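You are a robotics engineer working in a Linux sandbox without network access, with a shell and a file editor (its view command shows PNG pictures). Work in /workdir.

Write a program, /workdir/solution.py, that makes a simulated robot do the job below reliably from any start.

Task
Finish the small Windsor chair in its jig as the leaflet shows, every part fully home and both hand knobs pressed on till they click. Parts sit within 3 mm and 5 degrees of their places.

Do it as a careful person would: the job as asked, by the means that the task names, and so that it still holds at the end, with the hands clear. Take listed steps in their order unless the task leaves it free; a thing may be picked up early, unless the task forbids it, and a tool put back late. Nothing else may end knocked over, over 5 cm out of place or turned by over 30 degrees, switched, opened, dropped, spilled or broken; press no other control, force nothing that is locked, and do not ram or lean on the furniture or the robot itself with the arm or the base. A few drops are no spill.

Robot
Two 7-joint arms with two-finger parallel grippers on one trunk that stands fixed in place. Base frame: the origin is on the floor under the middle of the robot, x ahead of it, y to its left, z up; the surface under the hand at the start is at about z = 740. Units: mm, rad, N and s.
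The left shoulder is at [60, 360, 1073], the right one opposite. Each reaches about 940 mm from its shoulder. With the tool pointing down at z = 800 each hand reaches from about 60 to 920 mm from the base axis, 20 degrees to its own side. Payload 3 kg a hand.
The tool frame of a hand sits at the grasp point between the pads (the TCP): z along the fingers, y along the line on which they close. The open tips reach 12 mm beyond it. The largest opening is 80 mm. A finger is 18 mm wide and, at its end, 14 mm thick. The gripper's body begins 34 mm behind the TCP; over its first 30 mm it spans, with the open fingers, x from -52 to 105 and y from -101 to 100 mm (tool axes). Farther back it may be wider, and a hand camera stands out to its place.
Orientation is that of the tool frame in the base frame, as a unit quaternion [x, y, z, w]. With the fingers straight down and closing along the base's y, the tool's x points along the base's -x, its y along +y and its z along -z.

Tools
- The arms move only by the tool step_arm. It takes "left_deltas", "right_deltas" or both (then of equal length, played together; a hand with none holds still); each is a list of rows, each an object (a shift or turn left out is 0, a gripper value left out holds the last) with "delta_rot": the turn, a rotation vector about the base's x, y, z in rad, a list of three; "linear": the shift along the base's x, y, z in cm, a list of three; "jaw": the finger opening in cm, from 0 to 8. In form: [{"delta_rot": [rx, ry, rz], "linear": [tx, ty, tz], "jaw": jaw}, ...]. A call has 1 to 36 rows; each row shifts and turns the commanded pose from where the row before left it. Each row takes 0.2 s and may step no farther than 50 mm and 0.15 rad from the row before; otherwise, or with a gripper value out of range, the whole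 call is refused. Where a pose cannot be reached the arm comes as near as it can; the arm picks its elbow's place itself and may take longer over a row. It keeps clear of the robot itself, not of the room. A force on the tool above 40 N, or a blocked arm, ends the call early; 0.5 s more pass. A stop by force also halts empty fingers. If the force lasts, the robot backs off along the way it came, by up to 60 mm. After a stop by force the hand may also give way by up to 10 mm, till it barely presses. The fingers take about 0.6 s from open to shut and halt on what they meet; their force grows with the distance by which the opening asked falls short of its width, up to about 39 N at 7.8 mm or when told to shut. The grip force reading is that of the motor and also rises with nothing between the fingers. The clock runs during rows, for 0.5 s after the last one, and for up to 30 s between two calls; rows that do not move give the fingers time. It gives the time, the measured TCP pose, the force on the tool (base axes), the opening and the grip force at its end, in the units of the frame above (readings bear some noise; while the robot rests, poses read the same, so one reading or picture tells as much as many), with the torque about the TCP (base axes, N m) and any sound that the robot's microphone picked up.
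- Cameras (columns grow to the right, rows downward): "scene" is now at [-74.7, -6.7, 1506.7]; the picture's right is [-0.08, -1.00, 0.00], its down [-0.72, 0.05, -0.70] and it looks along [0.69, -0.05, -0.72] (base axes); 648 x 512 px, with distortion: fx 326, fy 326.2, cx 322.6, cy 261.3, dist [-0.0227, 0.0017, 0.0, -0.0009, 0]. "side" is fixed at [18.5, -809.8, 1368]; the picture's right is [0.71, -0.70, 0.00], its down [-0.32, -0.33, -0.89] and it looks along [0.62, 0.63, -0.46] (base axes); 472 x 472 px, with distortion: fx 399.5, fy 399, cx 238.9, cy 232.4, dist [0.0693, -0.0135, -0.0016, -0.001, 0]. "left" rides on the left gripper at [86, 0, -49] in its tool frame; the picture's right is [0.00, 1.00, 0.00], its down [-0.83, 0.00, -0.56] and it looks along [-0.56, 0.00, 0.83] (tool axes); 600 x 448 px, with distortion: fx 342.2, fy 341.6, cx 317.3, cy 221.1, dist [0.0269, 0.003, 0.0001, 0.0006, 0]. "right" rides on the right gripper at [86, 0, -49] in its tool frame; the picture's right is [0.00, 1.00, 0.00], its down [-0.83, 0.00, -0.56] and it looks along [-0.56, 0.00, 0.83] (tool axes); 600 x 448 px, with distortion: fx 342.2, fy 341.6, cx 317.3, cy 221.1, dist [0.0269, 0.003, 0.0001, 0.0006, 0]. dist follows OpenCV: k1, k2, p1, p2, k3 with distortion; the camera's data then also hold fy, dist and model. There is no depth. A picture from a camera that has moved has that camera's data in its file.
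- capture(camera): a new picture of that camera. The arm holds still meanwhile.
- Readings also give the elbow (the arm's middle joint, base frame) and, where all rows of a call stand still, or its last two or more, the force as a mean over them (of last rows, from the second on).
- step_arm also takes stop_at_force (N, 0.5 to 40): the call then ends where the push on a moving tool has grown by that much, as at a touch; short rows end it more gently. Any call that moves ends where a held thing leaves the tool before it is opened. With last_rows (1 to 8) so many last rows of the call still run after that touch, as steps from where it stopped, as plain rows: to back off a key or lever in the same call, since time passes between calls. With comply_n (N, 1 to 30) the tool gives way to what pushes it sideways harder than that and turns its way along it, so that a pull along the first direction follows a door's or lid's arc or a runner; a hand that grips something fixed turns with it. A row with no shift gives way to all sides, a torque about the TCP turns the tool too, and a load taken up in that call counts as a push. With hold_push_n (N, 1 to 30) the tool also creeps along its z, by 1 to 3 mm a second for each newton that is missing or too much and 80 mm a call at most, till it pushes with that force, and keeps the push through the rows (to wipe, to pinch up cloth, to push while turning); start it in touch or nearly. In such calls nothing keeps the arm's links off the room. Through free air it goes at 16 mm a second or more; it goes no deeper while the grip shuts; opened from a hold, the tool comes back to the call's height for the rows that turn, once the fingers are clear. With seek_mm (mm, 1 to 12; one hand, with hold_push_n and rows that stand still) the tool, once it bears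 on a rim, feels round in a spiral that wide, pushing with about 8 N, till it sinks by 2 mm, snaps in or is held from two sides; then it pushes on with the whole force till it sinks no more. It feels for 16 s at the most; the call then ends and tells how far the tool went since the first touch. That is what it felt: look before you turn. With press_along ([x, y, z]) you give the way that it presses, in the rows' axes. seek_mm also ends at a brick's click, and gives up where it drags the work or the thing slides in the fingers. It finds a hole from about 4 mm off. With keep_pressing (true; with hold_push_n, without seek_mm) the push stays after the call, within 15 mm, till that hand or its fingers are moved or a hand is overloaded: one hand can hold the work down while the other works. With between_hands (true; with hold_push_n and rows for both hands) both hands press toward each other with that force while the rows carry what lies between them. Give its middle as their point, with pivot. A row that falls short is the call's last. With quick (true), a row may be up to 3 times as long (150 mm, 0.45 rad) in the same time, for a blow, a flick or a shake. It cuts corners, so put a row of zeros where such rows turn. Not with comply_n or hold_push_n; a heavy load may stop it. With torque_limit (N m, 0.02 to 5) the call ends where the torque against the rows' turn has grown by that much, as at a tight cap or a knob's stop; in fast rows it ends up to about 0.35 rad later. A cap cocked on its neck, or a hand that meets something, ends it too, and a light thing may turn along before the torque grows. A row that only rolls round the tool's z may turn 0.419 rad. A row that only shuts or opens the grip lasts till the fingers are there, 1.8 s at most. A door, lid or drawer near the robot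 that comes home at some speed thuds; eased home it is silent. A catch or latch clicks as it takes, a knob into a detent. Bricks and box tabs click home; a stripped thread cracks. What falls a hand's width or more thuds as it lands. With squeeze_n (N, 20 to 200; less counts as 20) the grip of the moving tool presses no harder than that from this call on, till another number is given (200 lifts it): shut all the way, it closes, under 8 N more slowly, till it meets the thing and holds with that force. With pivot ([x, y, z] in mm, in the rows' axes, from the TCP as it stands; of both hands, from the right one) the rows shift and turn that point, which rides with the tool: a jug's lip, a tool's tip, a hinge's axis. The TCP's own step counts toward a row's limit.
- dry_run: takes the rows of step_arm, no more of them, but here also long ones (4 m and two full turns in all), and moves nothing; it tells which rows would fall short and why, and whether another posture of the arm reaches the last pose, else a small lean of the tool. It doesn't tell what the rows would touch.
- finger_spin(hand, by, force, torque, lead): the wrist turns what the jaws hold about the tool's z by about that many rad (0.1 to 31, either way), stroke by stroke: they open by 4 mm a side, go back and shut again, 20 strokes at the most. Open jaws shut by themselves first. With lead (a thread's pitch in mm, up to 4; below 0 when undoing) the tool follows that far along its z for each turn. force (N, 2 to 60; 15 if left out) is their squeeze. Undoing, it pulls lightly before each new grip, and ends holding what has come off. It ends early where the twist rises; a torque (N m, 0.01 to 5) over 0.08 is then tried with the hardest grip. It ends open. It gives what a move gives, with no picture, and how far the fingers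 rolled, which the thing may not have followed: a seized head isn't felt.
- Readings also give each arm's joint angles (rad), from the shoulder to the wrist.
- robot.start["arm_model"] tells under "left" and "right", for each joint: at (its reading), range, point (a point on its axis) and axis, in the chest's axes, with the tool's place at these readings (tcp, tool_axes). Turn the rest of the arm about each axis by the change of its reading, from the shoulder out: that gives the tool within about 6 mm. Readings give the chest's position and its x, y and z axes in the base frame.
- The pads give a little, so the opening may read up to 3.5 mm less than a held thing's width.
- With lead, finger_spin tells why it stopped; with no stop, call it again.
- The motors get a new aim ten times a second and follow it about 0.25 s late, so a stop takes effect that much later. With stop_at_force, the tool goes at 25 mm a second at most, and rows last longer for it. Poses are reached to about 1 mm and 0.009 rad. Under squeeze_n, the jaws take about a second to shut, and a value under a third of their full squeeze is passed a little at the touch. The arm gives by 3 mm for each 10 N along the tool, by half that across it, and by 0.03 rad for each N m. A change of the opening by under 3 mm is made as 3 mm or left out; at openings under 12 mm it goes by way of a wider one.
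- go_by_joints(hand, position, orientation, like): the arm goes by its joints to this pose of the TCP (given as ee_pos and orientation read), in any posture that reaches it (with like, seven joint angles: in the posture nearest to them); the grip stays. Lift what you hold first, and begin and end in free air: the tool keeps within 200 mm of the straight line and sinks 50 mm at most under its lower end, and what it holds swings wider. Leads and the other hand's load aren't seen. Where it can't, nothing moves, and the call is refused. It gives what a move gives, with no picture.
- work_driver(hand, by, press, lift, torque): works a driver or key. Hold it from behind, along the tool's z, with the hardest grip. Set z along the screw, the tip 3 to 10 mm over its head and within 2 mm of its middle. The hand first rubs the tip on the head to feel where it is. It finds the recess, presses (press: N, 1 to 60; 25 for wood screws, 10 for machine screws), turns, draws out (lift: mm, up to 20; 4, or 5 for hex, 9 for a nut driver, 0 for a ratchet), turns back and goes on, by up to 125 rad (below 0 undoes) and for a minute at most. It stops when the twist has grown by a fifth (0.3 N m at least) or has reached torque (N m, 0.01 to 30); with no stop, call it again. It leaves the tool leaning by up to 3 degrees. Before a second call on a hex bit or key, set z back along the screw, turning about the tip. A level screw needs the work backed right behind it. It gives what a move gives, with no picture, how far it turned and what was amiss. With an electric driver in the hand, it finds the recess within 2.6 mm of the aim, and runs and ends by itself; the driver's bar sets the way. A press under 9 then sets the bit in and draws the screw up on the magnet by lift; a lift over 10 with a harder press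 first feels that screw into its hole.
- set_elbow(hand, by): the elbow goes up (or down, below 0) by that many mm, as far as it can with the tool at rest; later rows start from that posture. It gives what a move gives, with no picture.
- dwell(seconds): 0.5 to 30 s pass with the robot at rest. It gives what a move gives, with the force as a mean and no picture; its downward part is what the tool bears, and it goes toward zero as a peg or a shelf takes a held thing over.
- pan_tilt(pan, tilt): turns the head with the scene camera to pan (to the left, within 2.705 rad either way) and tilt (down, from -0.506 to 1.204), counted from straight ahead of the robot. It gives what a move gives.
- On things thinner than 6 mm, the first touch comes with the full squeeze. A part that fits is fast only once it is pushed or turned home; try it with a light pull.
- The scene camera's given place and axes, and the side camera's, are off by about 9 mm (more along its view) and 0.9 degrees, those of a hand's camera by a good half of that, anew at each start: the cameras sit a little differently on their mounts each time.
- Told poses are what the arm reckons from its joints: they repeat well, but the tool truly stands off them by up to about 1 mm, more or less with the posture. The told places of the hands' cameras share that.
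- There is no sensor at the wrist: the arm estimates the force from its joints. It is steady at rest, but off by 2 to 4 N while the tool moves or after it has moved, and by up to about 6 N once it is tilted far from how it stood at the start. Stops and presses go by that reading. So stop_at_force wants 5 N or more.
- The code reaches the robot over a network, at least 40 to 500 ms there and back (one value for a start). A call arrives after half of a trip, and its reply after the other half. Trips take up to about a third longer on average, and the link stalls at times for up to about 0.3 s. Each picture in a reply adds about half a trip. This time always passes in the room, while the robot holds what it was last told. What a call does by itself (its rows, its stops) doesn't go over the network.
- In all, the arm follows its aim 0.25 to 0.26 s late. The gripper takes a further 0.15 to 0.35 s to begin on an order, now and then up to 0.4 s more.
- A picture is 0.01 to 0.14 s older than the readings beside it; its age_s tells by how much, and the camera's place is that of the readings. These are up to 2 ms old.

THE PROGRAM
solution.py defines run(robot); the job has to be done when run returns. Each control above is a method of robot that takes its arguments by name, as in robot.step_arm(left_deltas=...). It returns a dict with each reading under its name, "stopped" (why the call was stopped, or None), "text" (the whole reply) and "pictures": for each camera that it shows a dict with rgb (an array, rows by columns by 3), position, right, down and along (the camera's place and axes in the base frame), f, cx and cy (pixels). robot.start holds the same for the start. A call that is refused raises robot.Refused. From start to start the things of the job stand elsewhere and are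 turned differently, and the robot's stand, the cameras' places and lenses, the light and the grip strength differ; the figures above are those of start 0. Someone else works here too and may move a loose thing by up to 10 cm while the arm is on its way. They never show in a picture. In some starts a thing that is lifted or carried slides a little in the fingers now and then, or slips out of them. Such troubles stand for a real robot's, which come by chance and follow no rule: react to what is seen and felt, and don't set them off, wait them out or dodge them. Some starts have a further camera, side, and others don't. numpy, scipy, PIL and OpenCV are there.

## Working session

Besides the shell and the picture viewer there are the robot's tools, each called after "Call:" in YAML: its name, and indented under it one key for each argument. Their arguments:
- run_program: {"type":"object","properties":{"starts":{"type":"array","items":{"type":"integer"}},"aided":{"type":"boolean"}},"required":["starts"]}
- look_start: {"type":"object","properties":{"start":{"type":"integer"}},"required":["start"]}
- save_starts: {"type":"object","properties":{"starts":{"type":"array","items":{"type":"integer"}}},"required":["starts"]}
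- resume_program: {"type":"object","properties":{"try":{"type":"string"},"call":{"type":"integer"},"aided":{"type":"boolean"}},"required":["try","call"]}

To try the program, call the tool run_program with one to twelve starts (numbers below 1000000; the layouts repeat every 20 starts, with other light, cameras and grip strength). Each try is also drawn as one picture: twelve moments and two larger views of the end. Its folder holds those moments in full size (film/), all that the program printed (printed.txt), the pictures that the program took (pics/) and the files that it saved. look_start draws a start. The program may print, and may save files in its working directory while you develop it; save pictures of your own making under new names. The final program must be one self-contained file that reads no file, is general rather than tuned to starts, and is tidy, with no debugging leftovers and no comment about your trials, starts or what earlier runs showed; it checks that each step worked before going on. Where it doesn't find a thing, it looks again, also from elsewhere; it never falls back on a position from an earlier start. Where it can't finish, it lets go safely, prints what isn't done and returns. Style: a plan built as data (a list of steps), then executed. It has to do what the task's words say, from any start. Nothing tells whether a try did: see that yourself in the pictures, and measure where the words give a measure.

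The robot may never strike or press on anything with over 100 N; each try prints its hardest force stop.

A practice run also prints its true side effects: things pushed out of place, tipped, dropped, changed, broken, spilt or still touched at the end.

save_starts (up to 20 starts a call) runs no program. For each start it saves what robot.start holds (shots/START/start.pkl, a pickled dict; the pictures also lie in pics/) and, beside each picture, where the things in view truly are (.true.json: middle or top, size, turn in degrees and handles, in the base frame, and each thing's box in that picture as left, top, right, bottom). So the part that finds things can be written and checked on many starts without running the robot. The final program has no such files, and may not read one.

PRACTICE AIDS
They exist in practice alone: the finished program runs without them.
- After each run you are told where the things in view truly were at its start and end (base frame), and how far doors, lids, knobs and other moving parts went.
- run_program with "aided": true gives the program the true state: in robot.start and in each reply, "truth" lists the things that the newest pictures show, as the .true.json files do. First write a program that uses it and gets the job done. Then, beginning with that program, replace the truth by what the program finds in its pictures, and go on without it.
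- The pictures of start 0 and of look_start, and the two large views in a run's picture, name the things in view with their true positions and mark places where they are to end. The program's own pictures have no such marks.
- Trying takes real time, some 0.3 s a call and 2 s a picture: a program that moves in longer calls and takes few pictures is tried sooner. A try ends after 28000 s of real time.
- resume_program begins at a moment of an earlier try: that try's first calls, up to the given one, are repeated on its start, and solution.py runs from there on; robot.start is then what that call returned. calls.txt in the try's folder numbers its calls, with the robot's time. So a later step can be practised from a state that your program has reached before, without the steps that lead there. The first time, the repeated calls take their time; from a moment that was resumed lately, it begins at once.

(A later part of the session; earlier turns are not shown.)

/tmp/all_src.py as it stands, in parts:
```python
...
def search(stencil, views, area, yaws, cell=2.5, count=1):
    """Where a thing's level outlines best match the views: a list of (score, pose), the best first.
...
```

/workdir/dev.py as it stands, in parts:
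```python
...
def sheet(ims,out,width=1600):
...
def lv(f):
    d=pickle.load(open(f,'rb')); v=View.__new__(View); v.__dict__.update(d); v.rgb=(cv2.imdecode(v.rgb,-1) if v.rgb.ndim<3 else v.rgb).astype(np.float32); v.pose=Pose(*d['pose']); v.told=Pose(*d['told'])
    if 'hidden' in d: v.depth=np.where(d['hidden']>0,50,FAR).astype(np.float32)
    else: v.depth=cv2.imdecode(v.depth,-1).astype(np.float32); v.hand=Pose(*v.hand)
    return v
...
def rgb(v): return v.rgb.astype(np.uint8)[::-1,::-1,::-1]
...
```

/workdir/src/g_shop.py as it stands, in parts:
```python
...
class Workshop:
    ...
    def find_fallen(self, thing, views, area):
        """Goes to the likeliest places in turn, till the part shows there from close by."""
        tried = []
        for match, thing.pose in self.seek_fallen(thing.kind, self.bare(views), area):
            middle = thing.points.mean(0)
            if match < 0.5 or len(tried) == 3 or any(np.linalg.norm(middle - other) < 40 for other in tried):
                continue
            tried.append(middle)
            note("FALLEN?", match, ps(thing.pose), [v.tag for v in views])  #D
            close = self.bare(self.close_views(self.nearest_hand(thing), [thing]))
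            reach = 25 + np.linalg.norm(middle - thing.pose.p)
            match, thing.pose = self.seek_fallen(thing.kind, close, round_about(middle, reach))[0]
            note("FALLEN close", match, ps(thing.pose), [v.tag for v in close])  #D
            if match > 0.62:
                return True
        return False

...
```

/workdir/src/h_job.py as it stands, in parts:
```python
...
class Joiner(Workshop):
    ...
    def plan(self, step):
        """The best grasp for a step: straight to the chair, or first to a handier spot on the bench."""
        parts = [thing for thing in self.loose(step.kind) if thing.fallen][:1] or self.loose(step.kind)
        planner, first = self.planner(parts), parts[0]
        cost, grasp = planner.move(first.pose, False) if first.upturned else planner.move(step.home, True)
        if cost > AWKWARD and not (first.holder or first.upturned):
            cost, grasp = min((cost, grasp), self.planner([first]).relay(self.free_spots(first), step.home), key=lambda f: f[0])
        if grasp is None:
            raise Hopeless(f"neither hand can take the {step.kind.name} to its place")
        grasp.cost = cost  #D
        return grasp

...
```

```bash
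cd /workdir && cat > t.py <<'E'
from dev import *
ims=[]
for f in sorted(glob.glob('runs/024*/log.txt')):
    d=os.path.dirname(f); L=open(f).read().split('\n'); 
    for i,l in enumerate(L):
        if 'DROPPED' in l:
            kind=re.search(r'DROPPED (\D+) \[',l).group(1); rest=[]
            for m in L[i+1:]:
                if 'STATE 99' in m or re.search(r'STATE \d',m): break
                rest.append(m)
            c=[x for x in rest if 'FALLEN close' in x]; q=[x for x in rest if 'FALLEN?' in x]
            print(d[-3:],l.split()[0],kind[:8],l[l.rindex('['):],'|',[x.split()[4] for x in q],[x.split()[5] for x in c], c and re.search(r'close \S+ (.*) \[\'',c[-1]).group(1), m[-8:], [x for x in rest if 'Hopeless' in x][-1:][0][-22:] if '99' in m[-3:] else '')
E
python t.py | sed "s/'//g" | cut -c1-220
```

```text
200 [110 wedge [-91.65 266.04 -59.94] | [0.67, 0.60, 0.51, 0.60, 0.58, 0.54, 0.64] [0.53, 0.45, 0.35, 0.44, 0.55, 0.46, 0.68] [ 131.4 -613.1 -135.9] yaw -176.8 lean [-57.2   2.1] STATE 99 the wedge to its place
200 [314 long spi [ 73.11   7.05 189.48] | [0.65, 0.60, 0.59, 0.70, 0.70, 0.53, 0.68, 0.57] [0.59, 0.54, 0.53, 0.60, 0.62, 0.51, 0.51, 0.58] [ 131.6  -81.  -117.9] yaw 102.6 lean [ 11.5 -56.1] STATE 99 t to be seen anywh
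200 [506 short sp [ 46.11 -49.39  92.7 ] | [0.62, 0.65, 0.72] [0.63, 0.58, 0.75] [  13.  -280.3 -129.8] yaw -177.4 lean [57.3 -0.1] STATE 99 t spindle to its place
200 [604 arm post [ 18.06 173.68  99.1 ] | [0.78] [0.79] [  16.7  199.1 -128.5] yaw -99.7 lean [ -6.  -56.8] STATE 99  arm post to its place
200 [642 long spi [104.82  -1.22 188.16] | [0.82] [0.83] [ 277.2   95.4 -139.6] yaw 48.1 lean [-31.6 -47.7] STATE 99 g spindle to its place
201 [102 wedge [-91.67 380.23 -59.8 ] | [0.55, 0.59, 0.55, 0.52, 0.55, 0.54, 0.53] [0.47, 0.49, 0.48, 0.47, 0.46, 0.52, 0.49] [-146.4  125.2 -133.2] yaw -85.2 lean [ -7.8 -56.7] STATE 99 t to be seen anywhere
201 [250 wedge [-64.96 252.11  60.  ] | [0.85] [0.87] [ -22.2  250.9 -134.5] yaw -134.5 lean [-23.4 -52.2]  STATE 2 
201 [401 short sp [ 99.73 241.82 -27.8 ] | [0.66] [0.63] [ 127.   116.1 -128.5] yaw 98.9 lean [ -2.9 -57.2] STATE 99 t spindle to its place
201 [444 arm post [-4.01 -0.62 99.2 ] | [0.68] [0.81] [ 7.6 62.7 10.4] yaw 144.4 lean [ -3.2 -57.2] STATE 14 
201 [560 long spi [125.84 114.   188.92] | [0.66] [0.69] [ 191.3  150.4 -130.4] yaw 136.5 lean [  8.9 -56.6] STATE 99 g spindle to its place
202 [108 wedge [-35.84  17.56  59.69] | [0.81] [0.83] [ -87.7   52.6 -125.3] yaw -1.4 lean [57.2 -0.2] STATE 99 the wedge to its place
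202 [175 wedge [-155.27  145.77   -1.65] | [0.80] [0.83] [ -87.6   52.8 -125.3] yaw -9.9 lean [57.2 -0.2] STATE 99 the wedge to its place
202 [219 long spi [ 33.09 347.9  189.24] | [0.66, 0.50, 0.65, 0.62, 0.56] [0.54, 0.60, 0.61, 0.49, 0.54] [  31.4 -223.  -129.4] yaw 98.8 lean [  4.7 -57.1] STATE 99 t to be seen anywhere
202 [347 short sp [40.33 58.33 92.58] | [0.72] [0.74] [  15.7  145.  -130. ] yaw -168.7 lean [55.7 13.3] STATE 99 t spindle to its place
202 [390 arm post [-20.03 -87.93  99.67] | [0.53, 0.52, 0.58, 0.52, 0.51, 0.57, 0.52] [0.58, 0.55, 0.59, 0.52, 0.34, 0.58, 0.54] [  35.6 -349.5 -123.7] yaw -69.5 lean [-3.7 57.2] STATE 99 t to be seen anywhere
202 [528 long spi [ 42.18 149.91 188.6 ] | [0.70] [0.68] [  10.3  129.1 -129.1] yaw -143.9 lean [57.2 -2.9] STATE 99 g spindle to its place
203 [149 wedge [-157.12  376.87  -60.74] | [0.57, 0.54, 0.54, 0.52, 0.56, 0.52, 0.51] [0.54, 0.49, 0.46, 0.53, 0.48, 0.54, 0.53] [35.7 20.  -1.5] yaw 95.0 lean [-4.1 57. ] STATE 99 t to be seen anywhere
203 [330 wedge [-129.01  262.57  -61.58] | [0.62, 0.57, 0.53, 0.57, 0.52, 0.55, 0.54, 0.52] [0.49, 0.55, 0.50, 0.57, 0.54, 0.52, 0.49, 0.53] [-188.6  396.2 -131.9] yaw -74.1 lean [ 12.3 -55.9] STATE 99 t to be seen anywh
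203 [485 long spi [ 83.68 -55.95 188.98] | [0.69] [0.73] [ 147.3   19.9 -130.7] yaw 101.3 lean [ 14.2 -55.5] STATE 99 g spindle to its place
203 [526 short sp [-22.24 132.83  92.27] | [0.73] [0.68] [ -35.5  173.  -129.5] yaw -113.4 lean [ -9.2 -56. ] STATE 99 t spindle to its place
203 [594 long spi [100.37  47.37 189.26] | [0.75] [0.89] [ 137.1  132.4 -129.2] yaw 91.2 lean [ 24.3 -51.9] STATE 99 g spindle to its place
204 [114 wedge [-75.82  79.11  58.12] | [0.53, 0.53, 0.66, 0.59, 0.58] [0.49, 0.48, 0.57, 0.50, 0.71] [ 101.4 -614.4 -136.2] yaw 2.3 lean [57.2  0.7] STATE 99 the wedge to its place
204 [262 long spi [ 82.52 -57.2  188.99] | [0.58, 0.72] [0.41, 0.69] [ 154.6  213.1 -129.9] yaw 111.8 lean [ -0.3 -57.3] STATE 99 g spindle to its place
204 [338 short sp [ 41.02 -50.94  92.7 ] | [0.59, 0.55] [0.51, 0.65] [ 154.7  213.  -129.8] yaw 78.3 lean [ -0.9 -57.3] STATE 99 t spindle to its place
204 [388 arm post [-19.12 147.14  98.91] | [0.58, 0.58] [0.60, 0.76] [ -61.6  184.9 -129.2] yaw -54.3 lean [ 32.6 -46.8] STATE 99  arm post to its place
205 [114 wedge [-104.82  261.04  -61.26] | [0.58, 0.55, 0.53, 0.57, 0.50, 0.57, 0.52] [0.46, 0.46, 0.46, 0.55, 0.43, 0.47, 0.55] [-46.  -31.9  -1. ] yaw -95.1 lean [ -4.4 -57.1] STATE 99 t to be seen anywhere
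205 [299 long spi [108.72 166.93 158.74] | [0.64, 0.61, 0.59, 0.56, 0.50] [0.58, 0.55, 0.57, 0.59, 0.58] [ 127.    57.5 -129.2] yaw 95.3 lean [  0.4 -57.3] STATE 99 t to be seen anywhere
205 [424 short sp [116.73 334.19 -26.59] | [0.67, 0.77] [0.73, 0.73] [   7.7 -347.1 -129. ] yaw -84.0 lean [-1.4 57.3] STATE 99 t spindle to its place
205 [528 arm post [-11.08 -20.65  98.04] | [0.79] [0.81] [-16.4  40.5  10.3] yaw 35.7 lean [  3.1 -57.2] STATE 14 
205 [604 long spi [122.75 173.51 188.93] | [0.64] [0.63] [ 123.2  107.9 -129. ] yaw 87.7 lean [  1.7 -57.3] STATE 99 g spindle to its place
206 [117 wedge [-130.36  205.21   58.53] | [0.55, 0.66, 0.58, 0.60, 0.58, 0.52, 0.58, 0.57, 0.55] [0.47, 0.51, 0.63, 0.54, 0.48, 0.52, 0.51, 0.59, 0.44] [  86.9   81.3 -124.1] yaw 163.3 lean [-55.   15.5] STATE 99 t to b
206 [318 wedge [42.23 35.8  58.91] | [0.79] [0.93] [29.9 51.3  0.7] yaw -51.2 lean [ 38.6 -42.2] STATE 99 the wedge to its place
206 [398 short sp [ 29.23 215.99 -26.89] | [] [] [] STATE 99  1 of 4 failed 9 times
206 [430 arm post [-13.04 189.37  99.22] | [0.52] [0.50] [   6.1 -173.3 -128.4] yaw 91.0 lean [  1.  -57.3] STATE 99 t to be seen anywhere
206 [526 long spi [103.96  -0.58 189.  ] | [0.72] [0.83] [ 228.4  178.4 -135.1] yaw 51.6 lean [-18.  -54.3] STATE 99 g spindle to its place
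207 [108 wedge [13.87 15.29 58.73] | [0.94] [0.95] [-13.8  59.6   0.9] yaw -13.1 lean [ 55.7 -13. ] STATE 99 the wedge to its place
207 [147 wedge [-39.41 178.77  59.38] | [0.94] [0.95] [-13.6  59.5   0.6] yaw -13.6 lean [ 55.7 -13. ] STATE 99 the wedge to its place
207 [193 long spi [ 89.81 348.29 189.12] | [0.56, 0.59, 0.58, 0.57, 0.52, 0.64, 0.53] [0.53, 0.55, 0.68, 0.54, 0.45, 0.54, 0.43] [ -41.9 -418.4 -129.2] yaw -84.8 lean [-5.2 57. ] STATE 99 t to be seen anywhere
207 [402 short sp [ 61.51 336.94 -27.38] | [0.50, 0.64] [0.42, 0.70] [ -48.9 -327.3 -131.2] yaw -83.1 lean [-9.9 56.4] STATE 99 t spindle to its place
207 [479 arm post [-19.88 -88.23  98.  ] | [0.85] [0.88] [  76.3 -151.5 -126.2] yaw 40.3 lean [-57.2  -2.3] STATE 99  arm post to its place
207 [516 long spi [120.81 338.94  68.92] | [0.54, 0.51] [0.53, 0.51] [ -67.3 -214.9 -129.7] yaw 100.3 lean [  9.3 -56.5] STATE 99 t to be seen anywhere
```

```bash
cd /workdir && cat > t.py <<'E'
from dev import *
ims=[]
for f in sorted(glob.glob('runs/024*/log.txt')):
    d=os.path.dirname(f); L=open(f).read().split('\n'); 
    for i,l in enumerate(L):
        if 'DROPPED' in l:
            kind=re.search(r'DROPPED (\D+) \[',l).group(1); n=int(l[1:].split()[0])
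            tags=[p for p in sorted(glob.glob(d+'/p[0-9]*.pkl')) if int(p[-7:-4])>n][:2]
            if not tags: continue
            at=np.array([float(x) for x in l[l.rindex('[')+1:-1].split()]); v=lv(tags[0])
            im=cv2.resize(rgb(v)[70:380,130:440].copy(),None,fx=.85,fy=.85,interpolation=cv2.INTER_AREA)
            cv2.putText(im,d[-3:]+' '+str(n)+' '+kind[:5],(3,14),0,.5,(0,255,255),1); ims.append(im)
sheet(ims[:20],'v/a.png',1330); sheet(ims[20:],'v/b.png',1330)
E
python t.py
```

```text
(no output)
```

View /workdir/v/a.png

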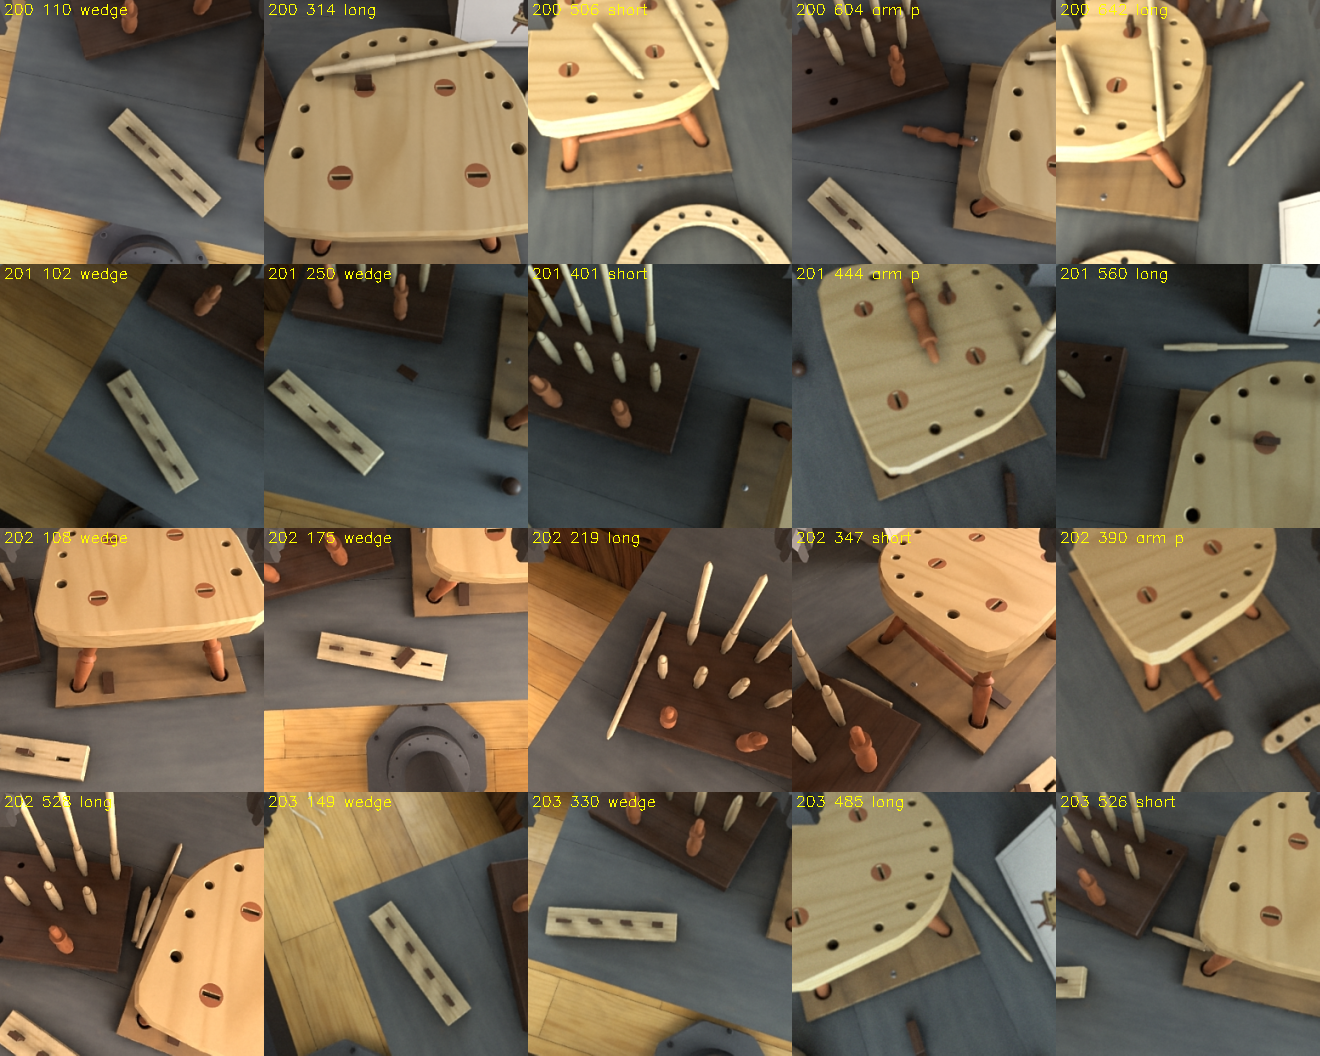

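```bash
cd /workdir && grep -n "  !" runs/024_start200/log.txt | cut -c1-330 | head -12; grep -n -B12 -m1 "above 40\|N was\|over 40" runs/024_start200/log.txt | grep -v seek | cut -c1-200; echo; grep -A16 "^\[398 " runs/024_start206/log.txt | cut -c1-260 | head -24; grep -B6 "no clear way" runs/024_start203/log.txt | cut -c1-200 | grep -v seek
```

```text
98:[222 275s cpu48]   ! right step_arm [ 109.37 -603.39   13.31] F [-0.3  0.6 -1.7] open 80.00 ['stops so far: 1, the hardest at 40 N', 'stopped in row 12 (right hand): the force on the tool passed its limit at 40 N (the readings are from after the stop); the commanded pose is now the measured one']
100:[224 277s cpu48]   ! right step_arm [ 115.27 -606.79   10.01] F [-1.5  1.4 -0.3] open 80.00 ['stops so far: 2, the hardest at 40 N', 'stopped in row 3 (right hand): the force on the tool passed its limit at 40 N (the readings are from after the stop); the commanded pose is now the measured one']
102:[226 279s cpu48]   ! right step_arm [ 106.07 -604.39   40.81] F [-3.8  4.6 -0.8] open 80.00 ['stops so far: 3, the hardest at 61 N', 'stopped in row 6 (right hand): the force on the tool passed its limit at 61 N (the readings are from after the stop); the commanded pose is now the measured one']
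104:[228 281s cpu48]   ! right step_arm [  68.5  -569.07   37.22] F [ 0.1 -0.6 -0.1] open 80.00 ['stops so far: 3, the hardest at 61 N']
105:[231 283s cpu48]   ! right step_arm [  81.08 -588.48   41.82] F [-7.2   2.81 -0.9 ] open 80.00 ['stops so far: 4, the hardest at 61 N', 'stopped in row 7 (right hand): the force on the tool passed its limit at 50 N (the readings are from after the stop); the commanded pose is now the measured one']
107:[233 285s cpu49]   ! right step_arm [  51.87 -610.25   36.52] F [ 0.1  0.3 -0.4] open 80.00 ['stops so far: 4, the hardest at 61 N']
111:[236 288s cpu49]   ! right step_arm [  68.8  -567.17   35.02] F [-0.5 -0.5 -0.9] open 80.00 ['stops so far: 4, the hardest at 61 N']
112:[239 291s cpu50]   ! right step_arm [  51.07 -609.75   34.42] F [-0.4  0.7 -2.2] open 80.00 ['stops so far: 4, the hardest at 61 N']
129:[242 295s cpu50]   ! right step_arm [-162.21 -350.36  276.41] F [-2.  -0.1 -1.1] open 80.00 ['stops so far: 4, the hardest at 61 N']
131:[244 299s cpu51]   ! left step_arm [-112.61  232.41  -60.92] F [-1.2  0.1  0.1] open 27.90 ['stops so far: 4, the hardest at 61 N']
132:[246 301s cpu51]   ! right step_arm [-118.35  -99.16  158.86] F [-1.5 -0.4 -0.9] open 80.00 ['stops so far: 4, the hardest at 61 N']
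134:[250 303s cpu51]   ! left step_arm [-112.32  232.01  -82.42] F [-1.2 -0.4 -0.7] open 27.90 ['stops so far: 4, the hardest at 61 N']

[398 579s cpu72] DROPPED short spindle [ 29.23 215.99 -26.89]
[399 580s cpu72] RETRY short spindle 1 of 4 the short spindle slipped out of the fingers
[399 580s cpu72] STATE retry
[399 580s cpu72]   no way to park right
[400 583s cpu72]   ! right step_arm [ 28.74 215.79  85.51] F [ 1.  -1.9  0.9] open 0.00 ['right hand out of reach, approached as far as the arm can: row 3 (row 3: the arm would meet the other arm; short by 10.0 mm and 0.0 rad)']
[400 583s cpu72] RETRY short spindle 1 of 4 the right hand didn't arrive: out of reach
[400 583s cpu72] STATE retry
[400 583s cpu73]   no way to park right
[401 585s cpu73]   ! right step_arm [ 29.04 215.69  85.31] F [ 1.  -1.9  1. ] open 0.00 ['right hand out of reach, approached as far as the arm can: row 1 (row 1: the arm would meet the other arm; short by 43.0 mm and 0.0 rad)']
[401 585s cpu73] RETRY short spindle 1 of 4 the right hand didn't arrive: out of reach
[401 585s cpu73] STATE retry
[401 585s cpu73]   no way to park right
[402 586s cpu73]   ! right step_arm [ 29.04 215.69  85.31] F [ 1.1 -1.9  0.9] open 0.00 ['right hand out of reach, approached as far as the arm can: row 1 (row 1: the arm would meet the other arm; short by 43.0 mm and 0.0 rad)']
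[402 586s cpu73] RETRY short spindle 1 of 4 the right hand didn't arrive: out of reach
[402 586s cpu73] STATE retry
[402 586s cpu73]   no way to park right
[403 587s cpu73]   ! right step_arm [ 29.04 215.69  85.31] F [ 1.  -1.8  1. ] open 0.00 ['right hand out of reach, approached as far as the arm can: row 1 (row 1: the arm would meet the other arm; short by 43.0 mm and 0.0 rad)']
[108 132s cpu23] gripped right [-128.31  260.47 -101.08] F [-0.   0.3  0.7] T [-0.13 -0.03 -0.06] open 13.20
[109 133s cpu23] lifted right [-128.31  260.37  -60.98] F [-0.5  0.7 -1.2] T [-0.12  0.01 -0.19] open 13.20
[110 133s cpu23]   dry right (row 3: the arm would meet the other arm; short by 4.0 mm and 0.0 rad; of 13 gap 100 100 strain 0.19 [-128.31  260.37   59.02] [ 1.23  0.95 -0.15  1.29  0.16  0.91  0.78]
[111 133s cpu23]   dry right (row 3: the arm would meet the other arm; short by 4.0 mm and 0.0 rad; of 14 gap 100 100 strain 0.19 [-128.31  260.37   59.02] [ 1.23  0.95 -0.15  1.29  0.16  0.91  0.78]
[112 133s cpu23]   dry right (row 3: the arm would meet the other arm; short by 4.0 mm and 0.0 rad; of 15 gap 100 100 strain 0.19 [-128.31  260.37   59.02] [ 1.23  0.95 -0.15  1.29  0.16  0.91  0.78]
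[113 133s cpu24]   dry right (row 3: the arm would meet the other arm; short by 4.0 mm and 0.0 rad; of 12 gap 100 100 strain 0.19 [-128.31  260.37   59.02] [ 1.23  0.95 -0.15  1.29  0.16  0.91  0.78]
[115 141s cpu25]   barred right there is no clear way for the right hand [ 42.07 -36.    42.92]
[115 141s cpu25] RETRY wedge 1 of 4 there is no clear way for the right hand
--
[297 387s cpu61]   dry left (row 12: joint 5, 6 at its end (1 is at the shoulder); short by 11.0 m of 14 gap 41 64 strain 0.00 [13.13 61.21 60.86] [-1.92 -0.24  2.12  2.77  2.56  0.09 -2.06]
[300 394s cpu64]   dry left (row 12: joint 5, 6 at its end (1 is at the shoulder); short by 33.0 m of 12 gap 100 100 strain 0.00 [42.25 36.   44.65] [-1.92 -0.25  2.12  2.77  2.56  0.09 -2.06]
[301 394s cpu64]   dry left (row 10: joint 5, 6 at its end (1 is at the shoulder); short by 12.0 m of 12 gap 100 100 strain 0.00 [18.57 73.8  60.66] [-1.92 -0.25  2.12  2.77  2.56  0.09 -2.06]
[302 394s cpu64]   dry left (row 11: joint 5, 6 at its end (1 is at the shoulder); short by 11.0 m of 13 gap 100 100 strain 0.00 [17.29 69.03 60.66] [-1.92 -0.25  2.12  2.77  2.56  0.09 -2.06]
[303 394s cpu64]   dry left (row 11: joint 5, 6 at its end (1 is at the shoulder); short by 12.0 m of 13 gap 100 100 strain 0.00 [20.41 74.9  60.66] [-1.92 -0.25  2.12  2.77  2.56  0.09 -2.06]
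[304 394s cpu64]   dry left (row 12: joint 5, 6 at its end (1 is at the shoulder); short by 11.0 m of 14 gap 100 100 strain 0.00 [13.13 61.2  60.66] [-1.92 -0.25  2.12  2.77  2.56  0.09 -2.06]
[304 394s cpu64]   barred left there is no clear way for the left hand [42.25 36.   44.65]
[304 394s cpu64] RETRY wedge 2 of 4 there is no clear way for the left hand
```

```bash
cd /workdir && ls && wc -l src/*.py && cat mk.sh final.py x6.py final_run.py
```

```text
ba0.pkl
ba0.py
base.py
chairs.pkl
dev.py
ed.py
final.py
final_run.py
hook.py
last.sh
m1.py
m2.py
m3.py
m4.py
m5.py
mk.sh
mont.py
pics
res.sh
runs
shots
solution.py
src
src_017
src_019
src_022
src_old
start0
stats.py
t.py
t1.py
tr.py
v
vis.py
x1.py
x2.py
x3.py
x4.py
x5.py
x6.py
x7.py
x8.py
xr.py
xs.py
  178 src/a_geom.py
  155 src/b_kit.py
  232 src/c_vision.py
  300 src/d_arm.py
   28 src/e_cal.py
  203 src/f_plan.py
  327 src/g_shop.py
  405 src/h_job.py
   54 src/z_dbg.py
 1882 total
#!/bin/bash
cat /workdir/src/[a-y]_*.py /workdir/src/z_dbg.py $1 > /workdir/solution.py
import glob,re
out=[]
for l in (''.join(open(f).read() for f in sorted(glob.glob('/workdir/src/[a-y]_*.py')))+open('/workdir/final_run.py').read()).split('\n'):
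    if l.endswith('#D'): continue
    if '#R ' in l: l=l[l.index('#R ')+3:]
    out.append(l.rstrip())
s='\n'.join(out); open('/workdir/solution.py','w').write(s); compile(s,'solution.py','exec')
print(len(out),'lines; longest',max(map(len,out)))
import ast,collections
T=ast.parse(s); use=collections.Counter(re.findall(r'[A-Za-z_]\w*',s))
print('once:',[n for n in {getattr(n,'name',None) or getattr(n,'id',None) for n in ast.walk(T) if isinstance(n,(ast.FunctionDef,ast.ClassDef,ast.alias)) or isinstance(n,ast.Name) and isinstance(n.ctx,ast.Store)} if use[n]==1])
print('dbg:',[w for w in ('note','st','ps','keep','case','counted','short','DBG','pickle','save_state') if re.search(r'\b'+w+r'\(',s)])
import traceback
def run(robot):
    shop=DBG['shop']=Joiner(robot); step=None
    try:
        shop.survey(); save_state(shop,0)
        for k,step in enumerate(PLAN):
            shop.do(step); save_state(shop,k+1)
        print('DONE')
    except Exception as e:
        print('TROUBLE',step and step.name,e); note('TROUBLE',traceback.format_exc()[-900:]); save_state(shop,99)
    shop.withdraw()


def run(robot):
    joiner, left = Joiner(robot), list(PLAN)
    try:
        joiner.survey()
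        while left:
            joiner.do(left[0])
            left.pop(0)
    except Exception as reason:
        print(f"Stopped: {reason}")
    joiner.withdraw()
    print("Not done: " + ", ".join(step.name for step in left) if left else "The chair is finished.")
```

```bash
cd /workdir && cat src/h_job.py
```

```text
# ---------------------------------------------------------------- the job

TRIES = 9
FIRMEST = 28
MEETING = (500, 0, 1200)
DOWN = {"press_along": [0, 0, -1]}
# How far a part may have slid down between the fingers, in ranges that are tried one by one.
SLIDES = [(0, -1, 1), range(2, 7), range(7, 12), range(12, 18), range(18, 26), range(-2, -8, -1)]


@dataclass
class Step:
    name: str
    kind: Kind
    home: Pose


def steps(kind, places, height):
    return [Step(kind.name + f" {k + 1} of {len(places)}" * (len(places) > 1), kind, Pose(place + height * Z))
            for k, place in enumerate(places)]


PLAN = (steps(WEDGE, LEG_ENDS, -12) + steps(LONG, LONG_HOLES, -18) + steps(SHORT, SHORT_HOLES, -18)
        + steps(POST, POST_HOLES, -18) + steps(RAIL, [0 * Z], 56) + steps(KNOB, POST_HOLES, 68)
        + steps(CREST, [0 * Z], 145))


def in_fingers(kind, tool, expected, views):
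    """Where a held part is, given that it may have slid or tipped between the pads, and how well that shows."""
    frame = Pose(tool.p, about(Z, bearing(tool.R[:, 1]) - 90))
    inside = frame.inverse() * expected
    freedom = (2, 1.5, 1.5, 0.02, 0.02, 1e-5 if kind.spins is ROUND else 0.03)
    found = []
    for drops in SLIDES:
        guesses = [(0.002 * ahead ** 2 + 0.008 * abs(tip), frame * Pose((ahead, 0, -drop), about(Y, tip)) * inside)
                   for drop, ahead, tip in product(drops, either_way(1, 2, 3, 4), either_way(0.7, 1.5, 2.5, 4, 6, 8))]
        found.append(fit(kind.shape.plain, likeliest(kind.shape, guesses, views), views, freedom, 4, frame))
    return max(found, key=lambda f: f[1] - min(0.04, 0.01 * abs(f[0].p[2] - expected.p[2])))


class Joiner(Workshop):
    """Takes the parts one by one and sets them in."""

    backdrop = grasp = None

    # ------------------------------------------------------------ taking a part

    def planner(self, parts):
        return Planner({(hand, thing): Room(hand, self.standing(thing)) for hand in self.hands for thing in parts})

    def plan(self, step):
        """The best grasp for a step: straight to the chair, or first to a handier spot on the bench."""
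        parts = [thing for thing in self.loose(step.kind) if thing.fallen][:1] or self.loose(step.kind)
        planner, first = self.planner(parts), parts[0]
        cost, grasp = planner.move(first.pose, False) if first.upturned else planner.move(step.home, True)
        if cost > AWKWARD and not (first.holder or first.upturned):
            cost, grasp = min((cost, grasp), self.planner([first]).relay(self.free_spots(first), step.home), key=lambda f: f[0])
        if grasp is None:
            raise Hopeless(f"neither hand can take the {step.kind.name} to its place")
        grasp.cost = cost  #D
        return grasp

    def choose(self, step):
        """Picks the part and the grasp for a step, once that part has been seen from close by."""
        for thing in self.loose(step.kind):
            if thing.lost:
                self.refind(thing)
            if thing.fallen and not thing.measured:
                self.measure(self.nearest_hand(thing), thing)
        while True:
            grasp = self.plan(step)
            self.make_way(grasp.hand)
            if grasp.thing.measured:
                return grasp
            self.measure(grasp.hand, grasp.thing)

    def measure(self, hand, thing):
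        self.inspect(hand, [t for t in self.things if t.holder is thing.holder] if thing.holder else [thing])
        if not thing.measured:
            raise Lost(thing)

    def still_there(self, grasp):
        """Looks at the part under the fingers; gives how far it stands from where it was measured."""
        view = self.look(grasp.hand)
        seen, share = fit(grasp.thing.shape, grasp.start, self.bare([view], grasp.thing), (3, 3, 1, 0.003, 0.003, 0.01), 8)
        point = grasp.hold.tool.p
        off = seen(point) - grasp.start(point)
        note("before grip", share, off, view.tag)  #D
        return off if share > 0.45 and np.linalg.norm(np.cross(off, unit(seen(point) - view.pose.p))) < 4.5 else None

    def come_down(self, grasp, tool):
        """Brings the open fingers down round the part and shuts them; tells what went wrong, if anything."""
        hand, thing, hold = grasp.hand, grasp.thing, grasp.hold
        over = tool.p + (grasp.start(thing.shape.points)[:, 2].max() - tool.p[2] + 18) * Z
        hand.shift(over - hand.pose.p)
        hand.settle(over, within=0.6)
        if hand.shift(tool.p - hand.pose.p, 5, stop_at_force=8)["stopped"] and hand.pose.p[2] > tool.p[2] + 3:
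            return "can't be got between the fingers"
        if not thing.holder and self.still_there(grasp) is None:
            return MOVED
        hand.grip(0)
        st(hand, "gripped")  #D
        if not hold.fits(hand.opening):
            hand.grip(hold.width + 14)
            return "wasn't gripped"

    def take(self, grasp):
        hand, thing, hold = grasp.hand, grasp.thing, grasp.hold
        above = (grasp.start * hold.tool).shifted(rise(thing.kind, grasp.start, hold) * Z)
        self.travel(hand, above, jaw=hold.width + 14)
        self.backdrop = self.look(self.other(hand)) if self.post_watcher(grasp) else None
        off = self.still_there(grasp)
        if off is None:
            raise Lost(thing)
        across = hand.pose.R[:, 1]
        grasp.start = grasp.start.shifted(across * (off @ across))
        tool = grasp.start * hold.tool
        self.clear_way(hand, tool)
        if mishap := self.come_down(grasp, tool):
            hand.shift((above.p[2] - hand.pose.p[2]) * Z, 20)
            raise Lost(thing, mishap) if thing.holder or mishap == MOVED else Fallen(thing, mishap)
        pose = hand.pose.inverse() * grasp.start
        hand.load = Load(thing, pose.shifted(-Y * pose(hold.tool.p)[1]), hand.opening)
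        hand.clicked = False
        hand.shift(40 * Z, 10)
        st(hand, "lifted")  #D

    def clear_way(self, hand, goal):
        """Makes sure that the arm can go straight to a goal close by."""
        if not hand.reaches(goal):
            self.park(self.other(hand))
            if not hand.reaches(goal):
                hand.barred.append(goal)
                raise Blocked(f"the {hand.side} hand can't reach down there")

    # ------------------------------------------------------------ watching it

    def post_watcher(self, grasp):
        """Puts the other hand where it sees the part, over its place, from the side; tells whether it got there."""
        hand, watcher, kind = grasp.hand, self.other(grasp.hand), grasp.thing.kind
        hover = grasp.goal.shifted((kind.stroke + kind.hover) * Z)
        tool = grasp.goal * grasp.hold.tool
        working = [shape for pose in (tool.shifted(height * Z) for height in np.linspace(0, kind.stroke + 70, 3))
                   for shape in [(hand_shape(45), pose)] + hand.posture_at(pose).balls]
        points = hover(kind.shape.points)
        targets = [points.mean(0) + share * np.ptp(points[:, 2]) * Z for share in (-0.45, -0.2, 0.1)]
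        sight = Room(watcher, self.standing(grasp.thing) + [(hand_shape(round(grasp.hold.width)), hover * grasp.hold.tool)])
        facing = bearing(points.mean(0) - watcher.shoulder) - 45 * watcher.sign
        azimuth = min((hand.azimuth(tool) + aside for aside in (90, -90)), key=lambda a: abs(wrap(a - facing)))
        try:
            self.visit(watcher, (targets, azimuth, 22, 290, 0), sight, working, insist=False)
        except Blocked:
            return False
        return True

    def watcher_posted(self, hand):
        return self.backdrop and self.other(hand).pose.near(self.backdrop.hand, 1)

    def anchor(self, view, hidden_by):
        """Sets a view's camera right by the leg ends, where it shows them."""
        seat, share = fit(DISCS, Pose(), [view.behind(hidden_by, 4).behind([(t.shape, t.pose) for t in self.things if t.home])],
                          (1, 1, 0.01, 1e-5, 1e-5, 1e-5), 3, Pose(0 * Z, view.pose.R))
        note("  anchor", share, seat.p, view.tag)  #D
        if share > 0.6 and np.linalg.norm(seat.p) < 2.5:
            view.pose = seat.inverse() * view.pose

    def watch(self, hand, thing):
        """Pictures of a thing on or over the chair from both hands, and of what has changed for the watching one."""
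        views = [self.look(h) for h in (hand, self.other(hand))]
        for view in views:
            self.anchor(view, [(thing.shape, hand.pose * hand.load.pose if hand.load else thing.pose)])
        views = self.bare(views, thing)
        return views + [views[1].less(self.backdrop)] if self.watcher_posted(hand) else views

    def line_up(self, hand, hover):
        """Measures how the held part sits in the fingers and brings it exactly over its place."""
        thing = hand.load.thing
        for _ in range(4):
            views, expected = self.watch(hand, thing), hand.pose * hand.load.pose
            pose, share = in_fingers(thing.kind, hand.pose, expected, views)
            case("hand", thing, hand, expected, views, self.backdrop, pose)  #D
            note("in hand", share, ps(pose), "moved", expected.to(pose) * (1, 1, 1, 57, 57, 57), [round(support(thing.shape, pose, [v]), 2) for v in views])  #D
            if share < 0.45:
                raise Trouble(f"the {thing.kind.name} can't be made out in the fingers")
            hand.load.pose = hand.pose.inverse() * pose
            if thing.kind.spins is ROUND:
                hover = Pose(hover.p, swing(pose.R[:, 2], Z) @ pose.R)
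            off = pose.to(hover)
            if np.linalg.norm(off[3:]) > 0.008:
                hand.go(hover * hand.load.pose.inverse(), pace=15)
            hand.settle(hover.p, hand.load.pose.p)
            if np.linalg.norm(off[:2]) < 3 and abs(off[2]) < 5 and np.linalg.norm(off[3:]) < 0.04:
                return

    # ------------------------------------------------------------ setting it in

    def press_in(self, hand, goal, feel):
        """Lowers the held part into its place and pushes it home; tells whether it went in."""
        kind = hand.load.thing.kind

        def proud():
            return (hand.pose * hand.load.pose).p[2] - goal.p[2]

        def push(force, **options):
            rows = 6 if options else min(36, 6 + int(max(0, proud()) / 2.5))
            hand.play([{}] * rows, hold_push_n=force, **DOWN, **options)
            note("pushed", force, options, proud(), hand.force, hand.opening)  #D

        way = proud() + 2
        self.clear_way(hand, hand.pose.shifted(-way * Z))
        hand.shift(-way * Z, way / 25, stop_at_force=8)
        note("lowered", proud(), hand.force)  #D
        if proud() > kind.entered:
            push(10)
        if proud() > kind.entered and feel:
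            push(kind.push, seek_mm=4)
        if proud() > kind.entered and not hand.clicked:
            return False
        push(kind.push)
        if proud() > 2.5 and not hand.clicked:
            push(FIRMEST)
        return True

    def let_go(self, grasp, pose):
        hand, thing = grasp.hand, grasp.thing
        width, hand.load, thing.pose = hand.load.width, None, pose
        hand.grip(width + 10)
        hand.shift(rise(thing.kind, pose, grasp.hold) * Z, 20)

    def put(self, grasp):
        hand, kind = grasp.hand, grasp.thing.kind
        hover = grasp.goal.shifted((kind.stroke + kind.hover) * Z)
        self.travel(hand, hover * hand.load.pose.inverse())
        for attempt, aside in enumerate([0] + either_way(1.2, 2.4)):
            if not self.watcher_posted(hand):
                self.post_watcher(grasp)
            self.line_up(hand, hover.shifted(aside * heading(hand.azimuth(hand.pose))))
            if self.press_in(hand, grasp.goal, attempt > 0 and kind in (LONG, SHORT, POST)):
                grasp.thing.holder = None
                return self.let_go(grasp, grasp.goal)
            hand.shift((hover.p[2] - (hand.pose * hand.load.pose).p[2]) * Z, 10)
        raise Trouble(f"the {kind.name} won't go in")

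    def press_with_tips(self, grasp):
        """Presses a knob down with the shut fingers."""
        hand = grasp.hand
        above, tip = hand.pose.p, np.array([9 * np.clip(-4 * hand.pose.R[2, 0], -1, 1), 0, 12])
        hand.grip(0)
        hand.settle(grasp.goal.p + 26 * Z, tip)
        hand.shift(-10 * Z, 1.5, stop_at_force=8)
        for force in (18, FIRMEST):
            if not hand.clicked:
                hand.play([{}] * 8, hold_push_n=force, **DOWN)
                note("poked", force, hand.pose(tip), hand.force)  #D
        hand.shift(above - hand.pose.p, 20)
        hand.grip(grasp.hold.width + 10)

    def press_in_grip(self, grasp, proud):
        """Grips a part that stands proud again and pushes it on."""
        hand = grasp.hand
        tool = (grasp.goal * grasp.hold.tool).shifted(proud * Z)
        hand.shift((tool.p[2] - hand.pose.p[2]) * Z, 5, stop_at_force=8)
        hand.grip(0)
        hand.load = Load(grasp.thing, grasp.hold.tool.inverse(), hand.opening)
        hand.play([{}] * 24, hold_push_n=FIRMEST, **DOWN)
        self.let_go(grasp, grasp.goal)

    def see_home(self, grasp):
        """Checks in pictures that the part is home, and that a knob has clicked; presses it on if not."""
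        hand, thing, kind = grasp.hand, grasp.thing, grasp.thing.kind
        for _ in range(4):
            views = self.watch(hand, thing)
            guess = likeliest(kind.shape, [(0.02 * (h > 1), grasp.goal.shifted((x, y, h))) for h, x, y
                                           in product(range(kind.stroke), either_way(1), either_way(1))], views)
            pose, share = fit(kind.shape.plain, guess, views, (1.5, 1.5, 1.5, 0.01, 0.01, 0.01), 4)
            proud = pose.p[2] - grasp.goal.p[2]
            case("set", thing, hand, grasp.goal, views, self.backdrop, pose)  #D
            note("set", share, ps(pose), "off", pose.p - grasp.goal.p, [round(support(thing.shape, pose, [v]), 2) for v in views])  #D
            if share < 0.4:
                raise Fallen(thing, "isn't in its place")
            if hand.clicked if kind is KNOB else proud < 2:
                thing.home = True
                return
            if kind is KNOB:
                self.press_with_tips(grasp)
            else:
                self.press_in_grip(grasp, proud)
        raise Trouble(f"the {kind.name} won't go fully home")

    # ------------------------------------------------------------ setting it aside

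    def ease_level(self, hand, level_tool, lever):
        """Lays a rail flat that has swung down in the fingers, pivoting it on its low end."""
        sag = min(1, (hand.pose.p[2] - level_tool.p[2]) / np.linalg.norm(lever))
        way = lever * (1 - np.sqrt(1 - sag ** 2))
        note("ease", sag, lever, way)  #D
        hand.shift(15 * Z)
        hand.shift(way, 20)
        hand.shift(-20 * Z, 5, stop_at_force=8)
        for step in (-way / 36, 0 * way):
            hand.play([hand.row(np.r_[step, 0, 0, 0])] * 36, hold_push_n=8, **DOWN)
            st(hand, "eased")  #D

    def put_down(self, grasp, goal):
        """Sets the held part down by touch, on the bench or in its holder."""
        hand, thing = grasp.hand, grasp.thing
        tool, ahead = goal * hand.load.pose.inverse(), heading(hand.azimuth(goal * grasp.hold.tool))
        lever = ahead * max((goal(thing.shape.points) - tool.p) @ ahead, key=abs) * (thing.kind in (RAIL, CREST))
        height = 40 + np.linalg.norm(lever)
        self.travel(hand, tool.shifted(height * Z))
        hand.settle(tool.p + height * Z)
        hand.shift(-(height + 2) * Z, 5, stop_at_force=8)
        short = hand.pose.p[2] - tool.p[2]
        note("put down", short, hand.force)  #D
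        if thing.holder and short > 6:
            hand.play([{}] * 6, hold_push_n=8, seek_mm=4, **DOWN)
        elif lever.any() and short > 12:
            self.ease_level(hand, tool, lever)
            thing.lost = thing.fallen = True
        self.let_go(grasp, goal)
        thing.measured = False

    def pass_over(self, grasp):
        """Passes an upturned part to the other hand, which thus has it the right way up; gives that hand's grasp."""
        giver, taker, thing = grasp.hand, self.other(grasp.hand), grasp.thing
        self.travel(giver, giver.base * Pose(MEETING, hand_axes(-90 * giver.sign, 85)))
        pose = giver.pose * giver.load.pose * Pose(30 * Z, about(X, 180))
        planner, spots = self.planner([thing]), self.free_spots(thing)
        options = [(cost + hold.cost + effort(taker, [tool]) + 6 * max(0, tool.R[2, 2]) + 3 * tool.R[2, 0], (hold, spot))
                   for hold in thing.kind.holds for tool in [pose * hold.tool] for cost, spot in spots
                   if np.linalg.norm(tool.p - giver.pose.p) > 33]
        option = cheapest(options, lambda option: planner.end(taker, thing, *option)[0])[1]
        if option is None:
            raise Blocked(f"the {taker.side} hand can't take the {thing.kind.name} over")
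        hold, spot = option
        tool = pose * hold.tool
        note("pass", hold.tool.p, tool.p, tool.R, ps(spot))  #D
        self.travel(taker, tool * Pose(-60 * Z), jaw=hold.width + 20, insist=False)
        taker.shift(tool.p - taker.pose.p, 5, stop_at_force=8)
        taker.grip(0)
        st(taker, "taken over")  #D
        if not hold.fits(taker.opening):
            taker.release(hold.width + 20)
            raise Trouble(f"the {taker.side} hand didn't get hold of the {thing.kind.name}")
        taker.load, thing.upturned = Load(thing, taker.pose.inverse() * pose, taker.opening), False
        self.grasp = Grasp(taker, thing, hold, spot, spot, False)
        giver.release(hold.width + 20)
        self.make_way(taker)
        return self.grasp

    # ------------------------------------------------------------ the steps

    def attempt(self, step):
        """Brings a part home, or at least to where it is better taken; tells whether it is home."""
        grasp = self.grasp = self.choose(step)
        tool = grasp.hold.tool  #D
        note("==", step.name, grasp.hand.side, "cost", grasp.cost, "tilt", round(angle_between(tool.R[:, 2], -Z)), tool.p, "az",  #D
             round(grasp.hand.azimuth(grasp.start * tool)), round(grasp.hand.azimuth(grasp.goal * tool)), "" if grasp.final else "RELAY " + ps(grasp.goal))  #D
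        self.take(grasp)
        if grasp.final:
            self.put(grasp)
            self.see_home(grasp)
        else:
            if grasp.thing.upturned:
                grasp = self.pass_over(grasp)
            self.put_down(grasp, grasp.goal)
        return grasp.final

    def put_back(self):
        """Returns what a hand still holds to where it came from."""
        if self.grasp and self.grasp.hand.load:
            self.put_down(self.grasp, self.grasp.start)

    def do(self, step):
        """Carries out one step, beginning it anew when something goes wrong."""
        for hand in self.hands:
            hand.barred.clear()
        for _ in range(TRIES):
            try:
                self.put_back()
                if self.attempt(step):
                    return
            except Trouble as trouble:
                print(f"{step.name}: {trouble}")
                note("RETRY", step.name, trouble)  #D
                save_state(self, "retry")  #D
        raise Hopeless(f"{step.name} failed {TRIES} times")

    def let_down(self):
        """Lowers what is still held till it rests on something, and lets go."""
        for hand in self.hands:
            if hand.load:
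                hand.shift((BENCH - hand.pose.p[2]) * Z, 5, stop_at_force=8)
                hand.release(hand.load.width + 14)

    def withdraw(self):
        """Puts down what is still held and takes both hands clear."""
        parking = [partial(self.park, hand) for hand in sorted(self.hands, key=lambda hand: hand is not self.worker)]
        for action in [self.put_back, self.let_down] + parking:
            try:
                action()
            except Trouble as trouble:
                print(f"While withdrawing: {trouble}")
```

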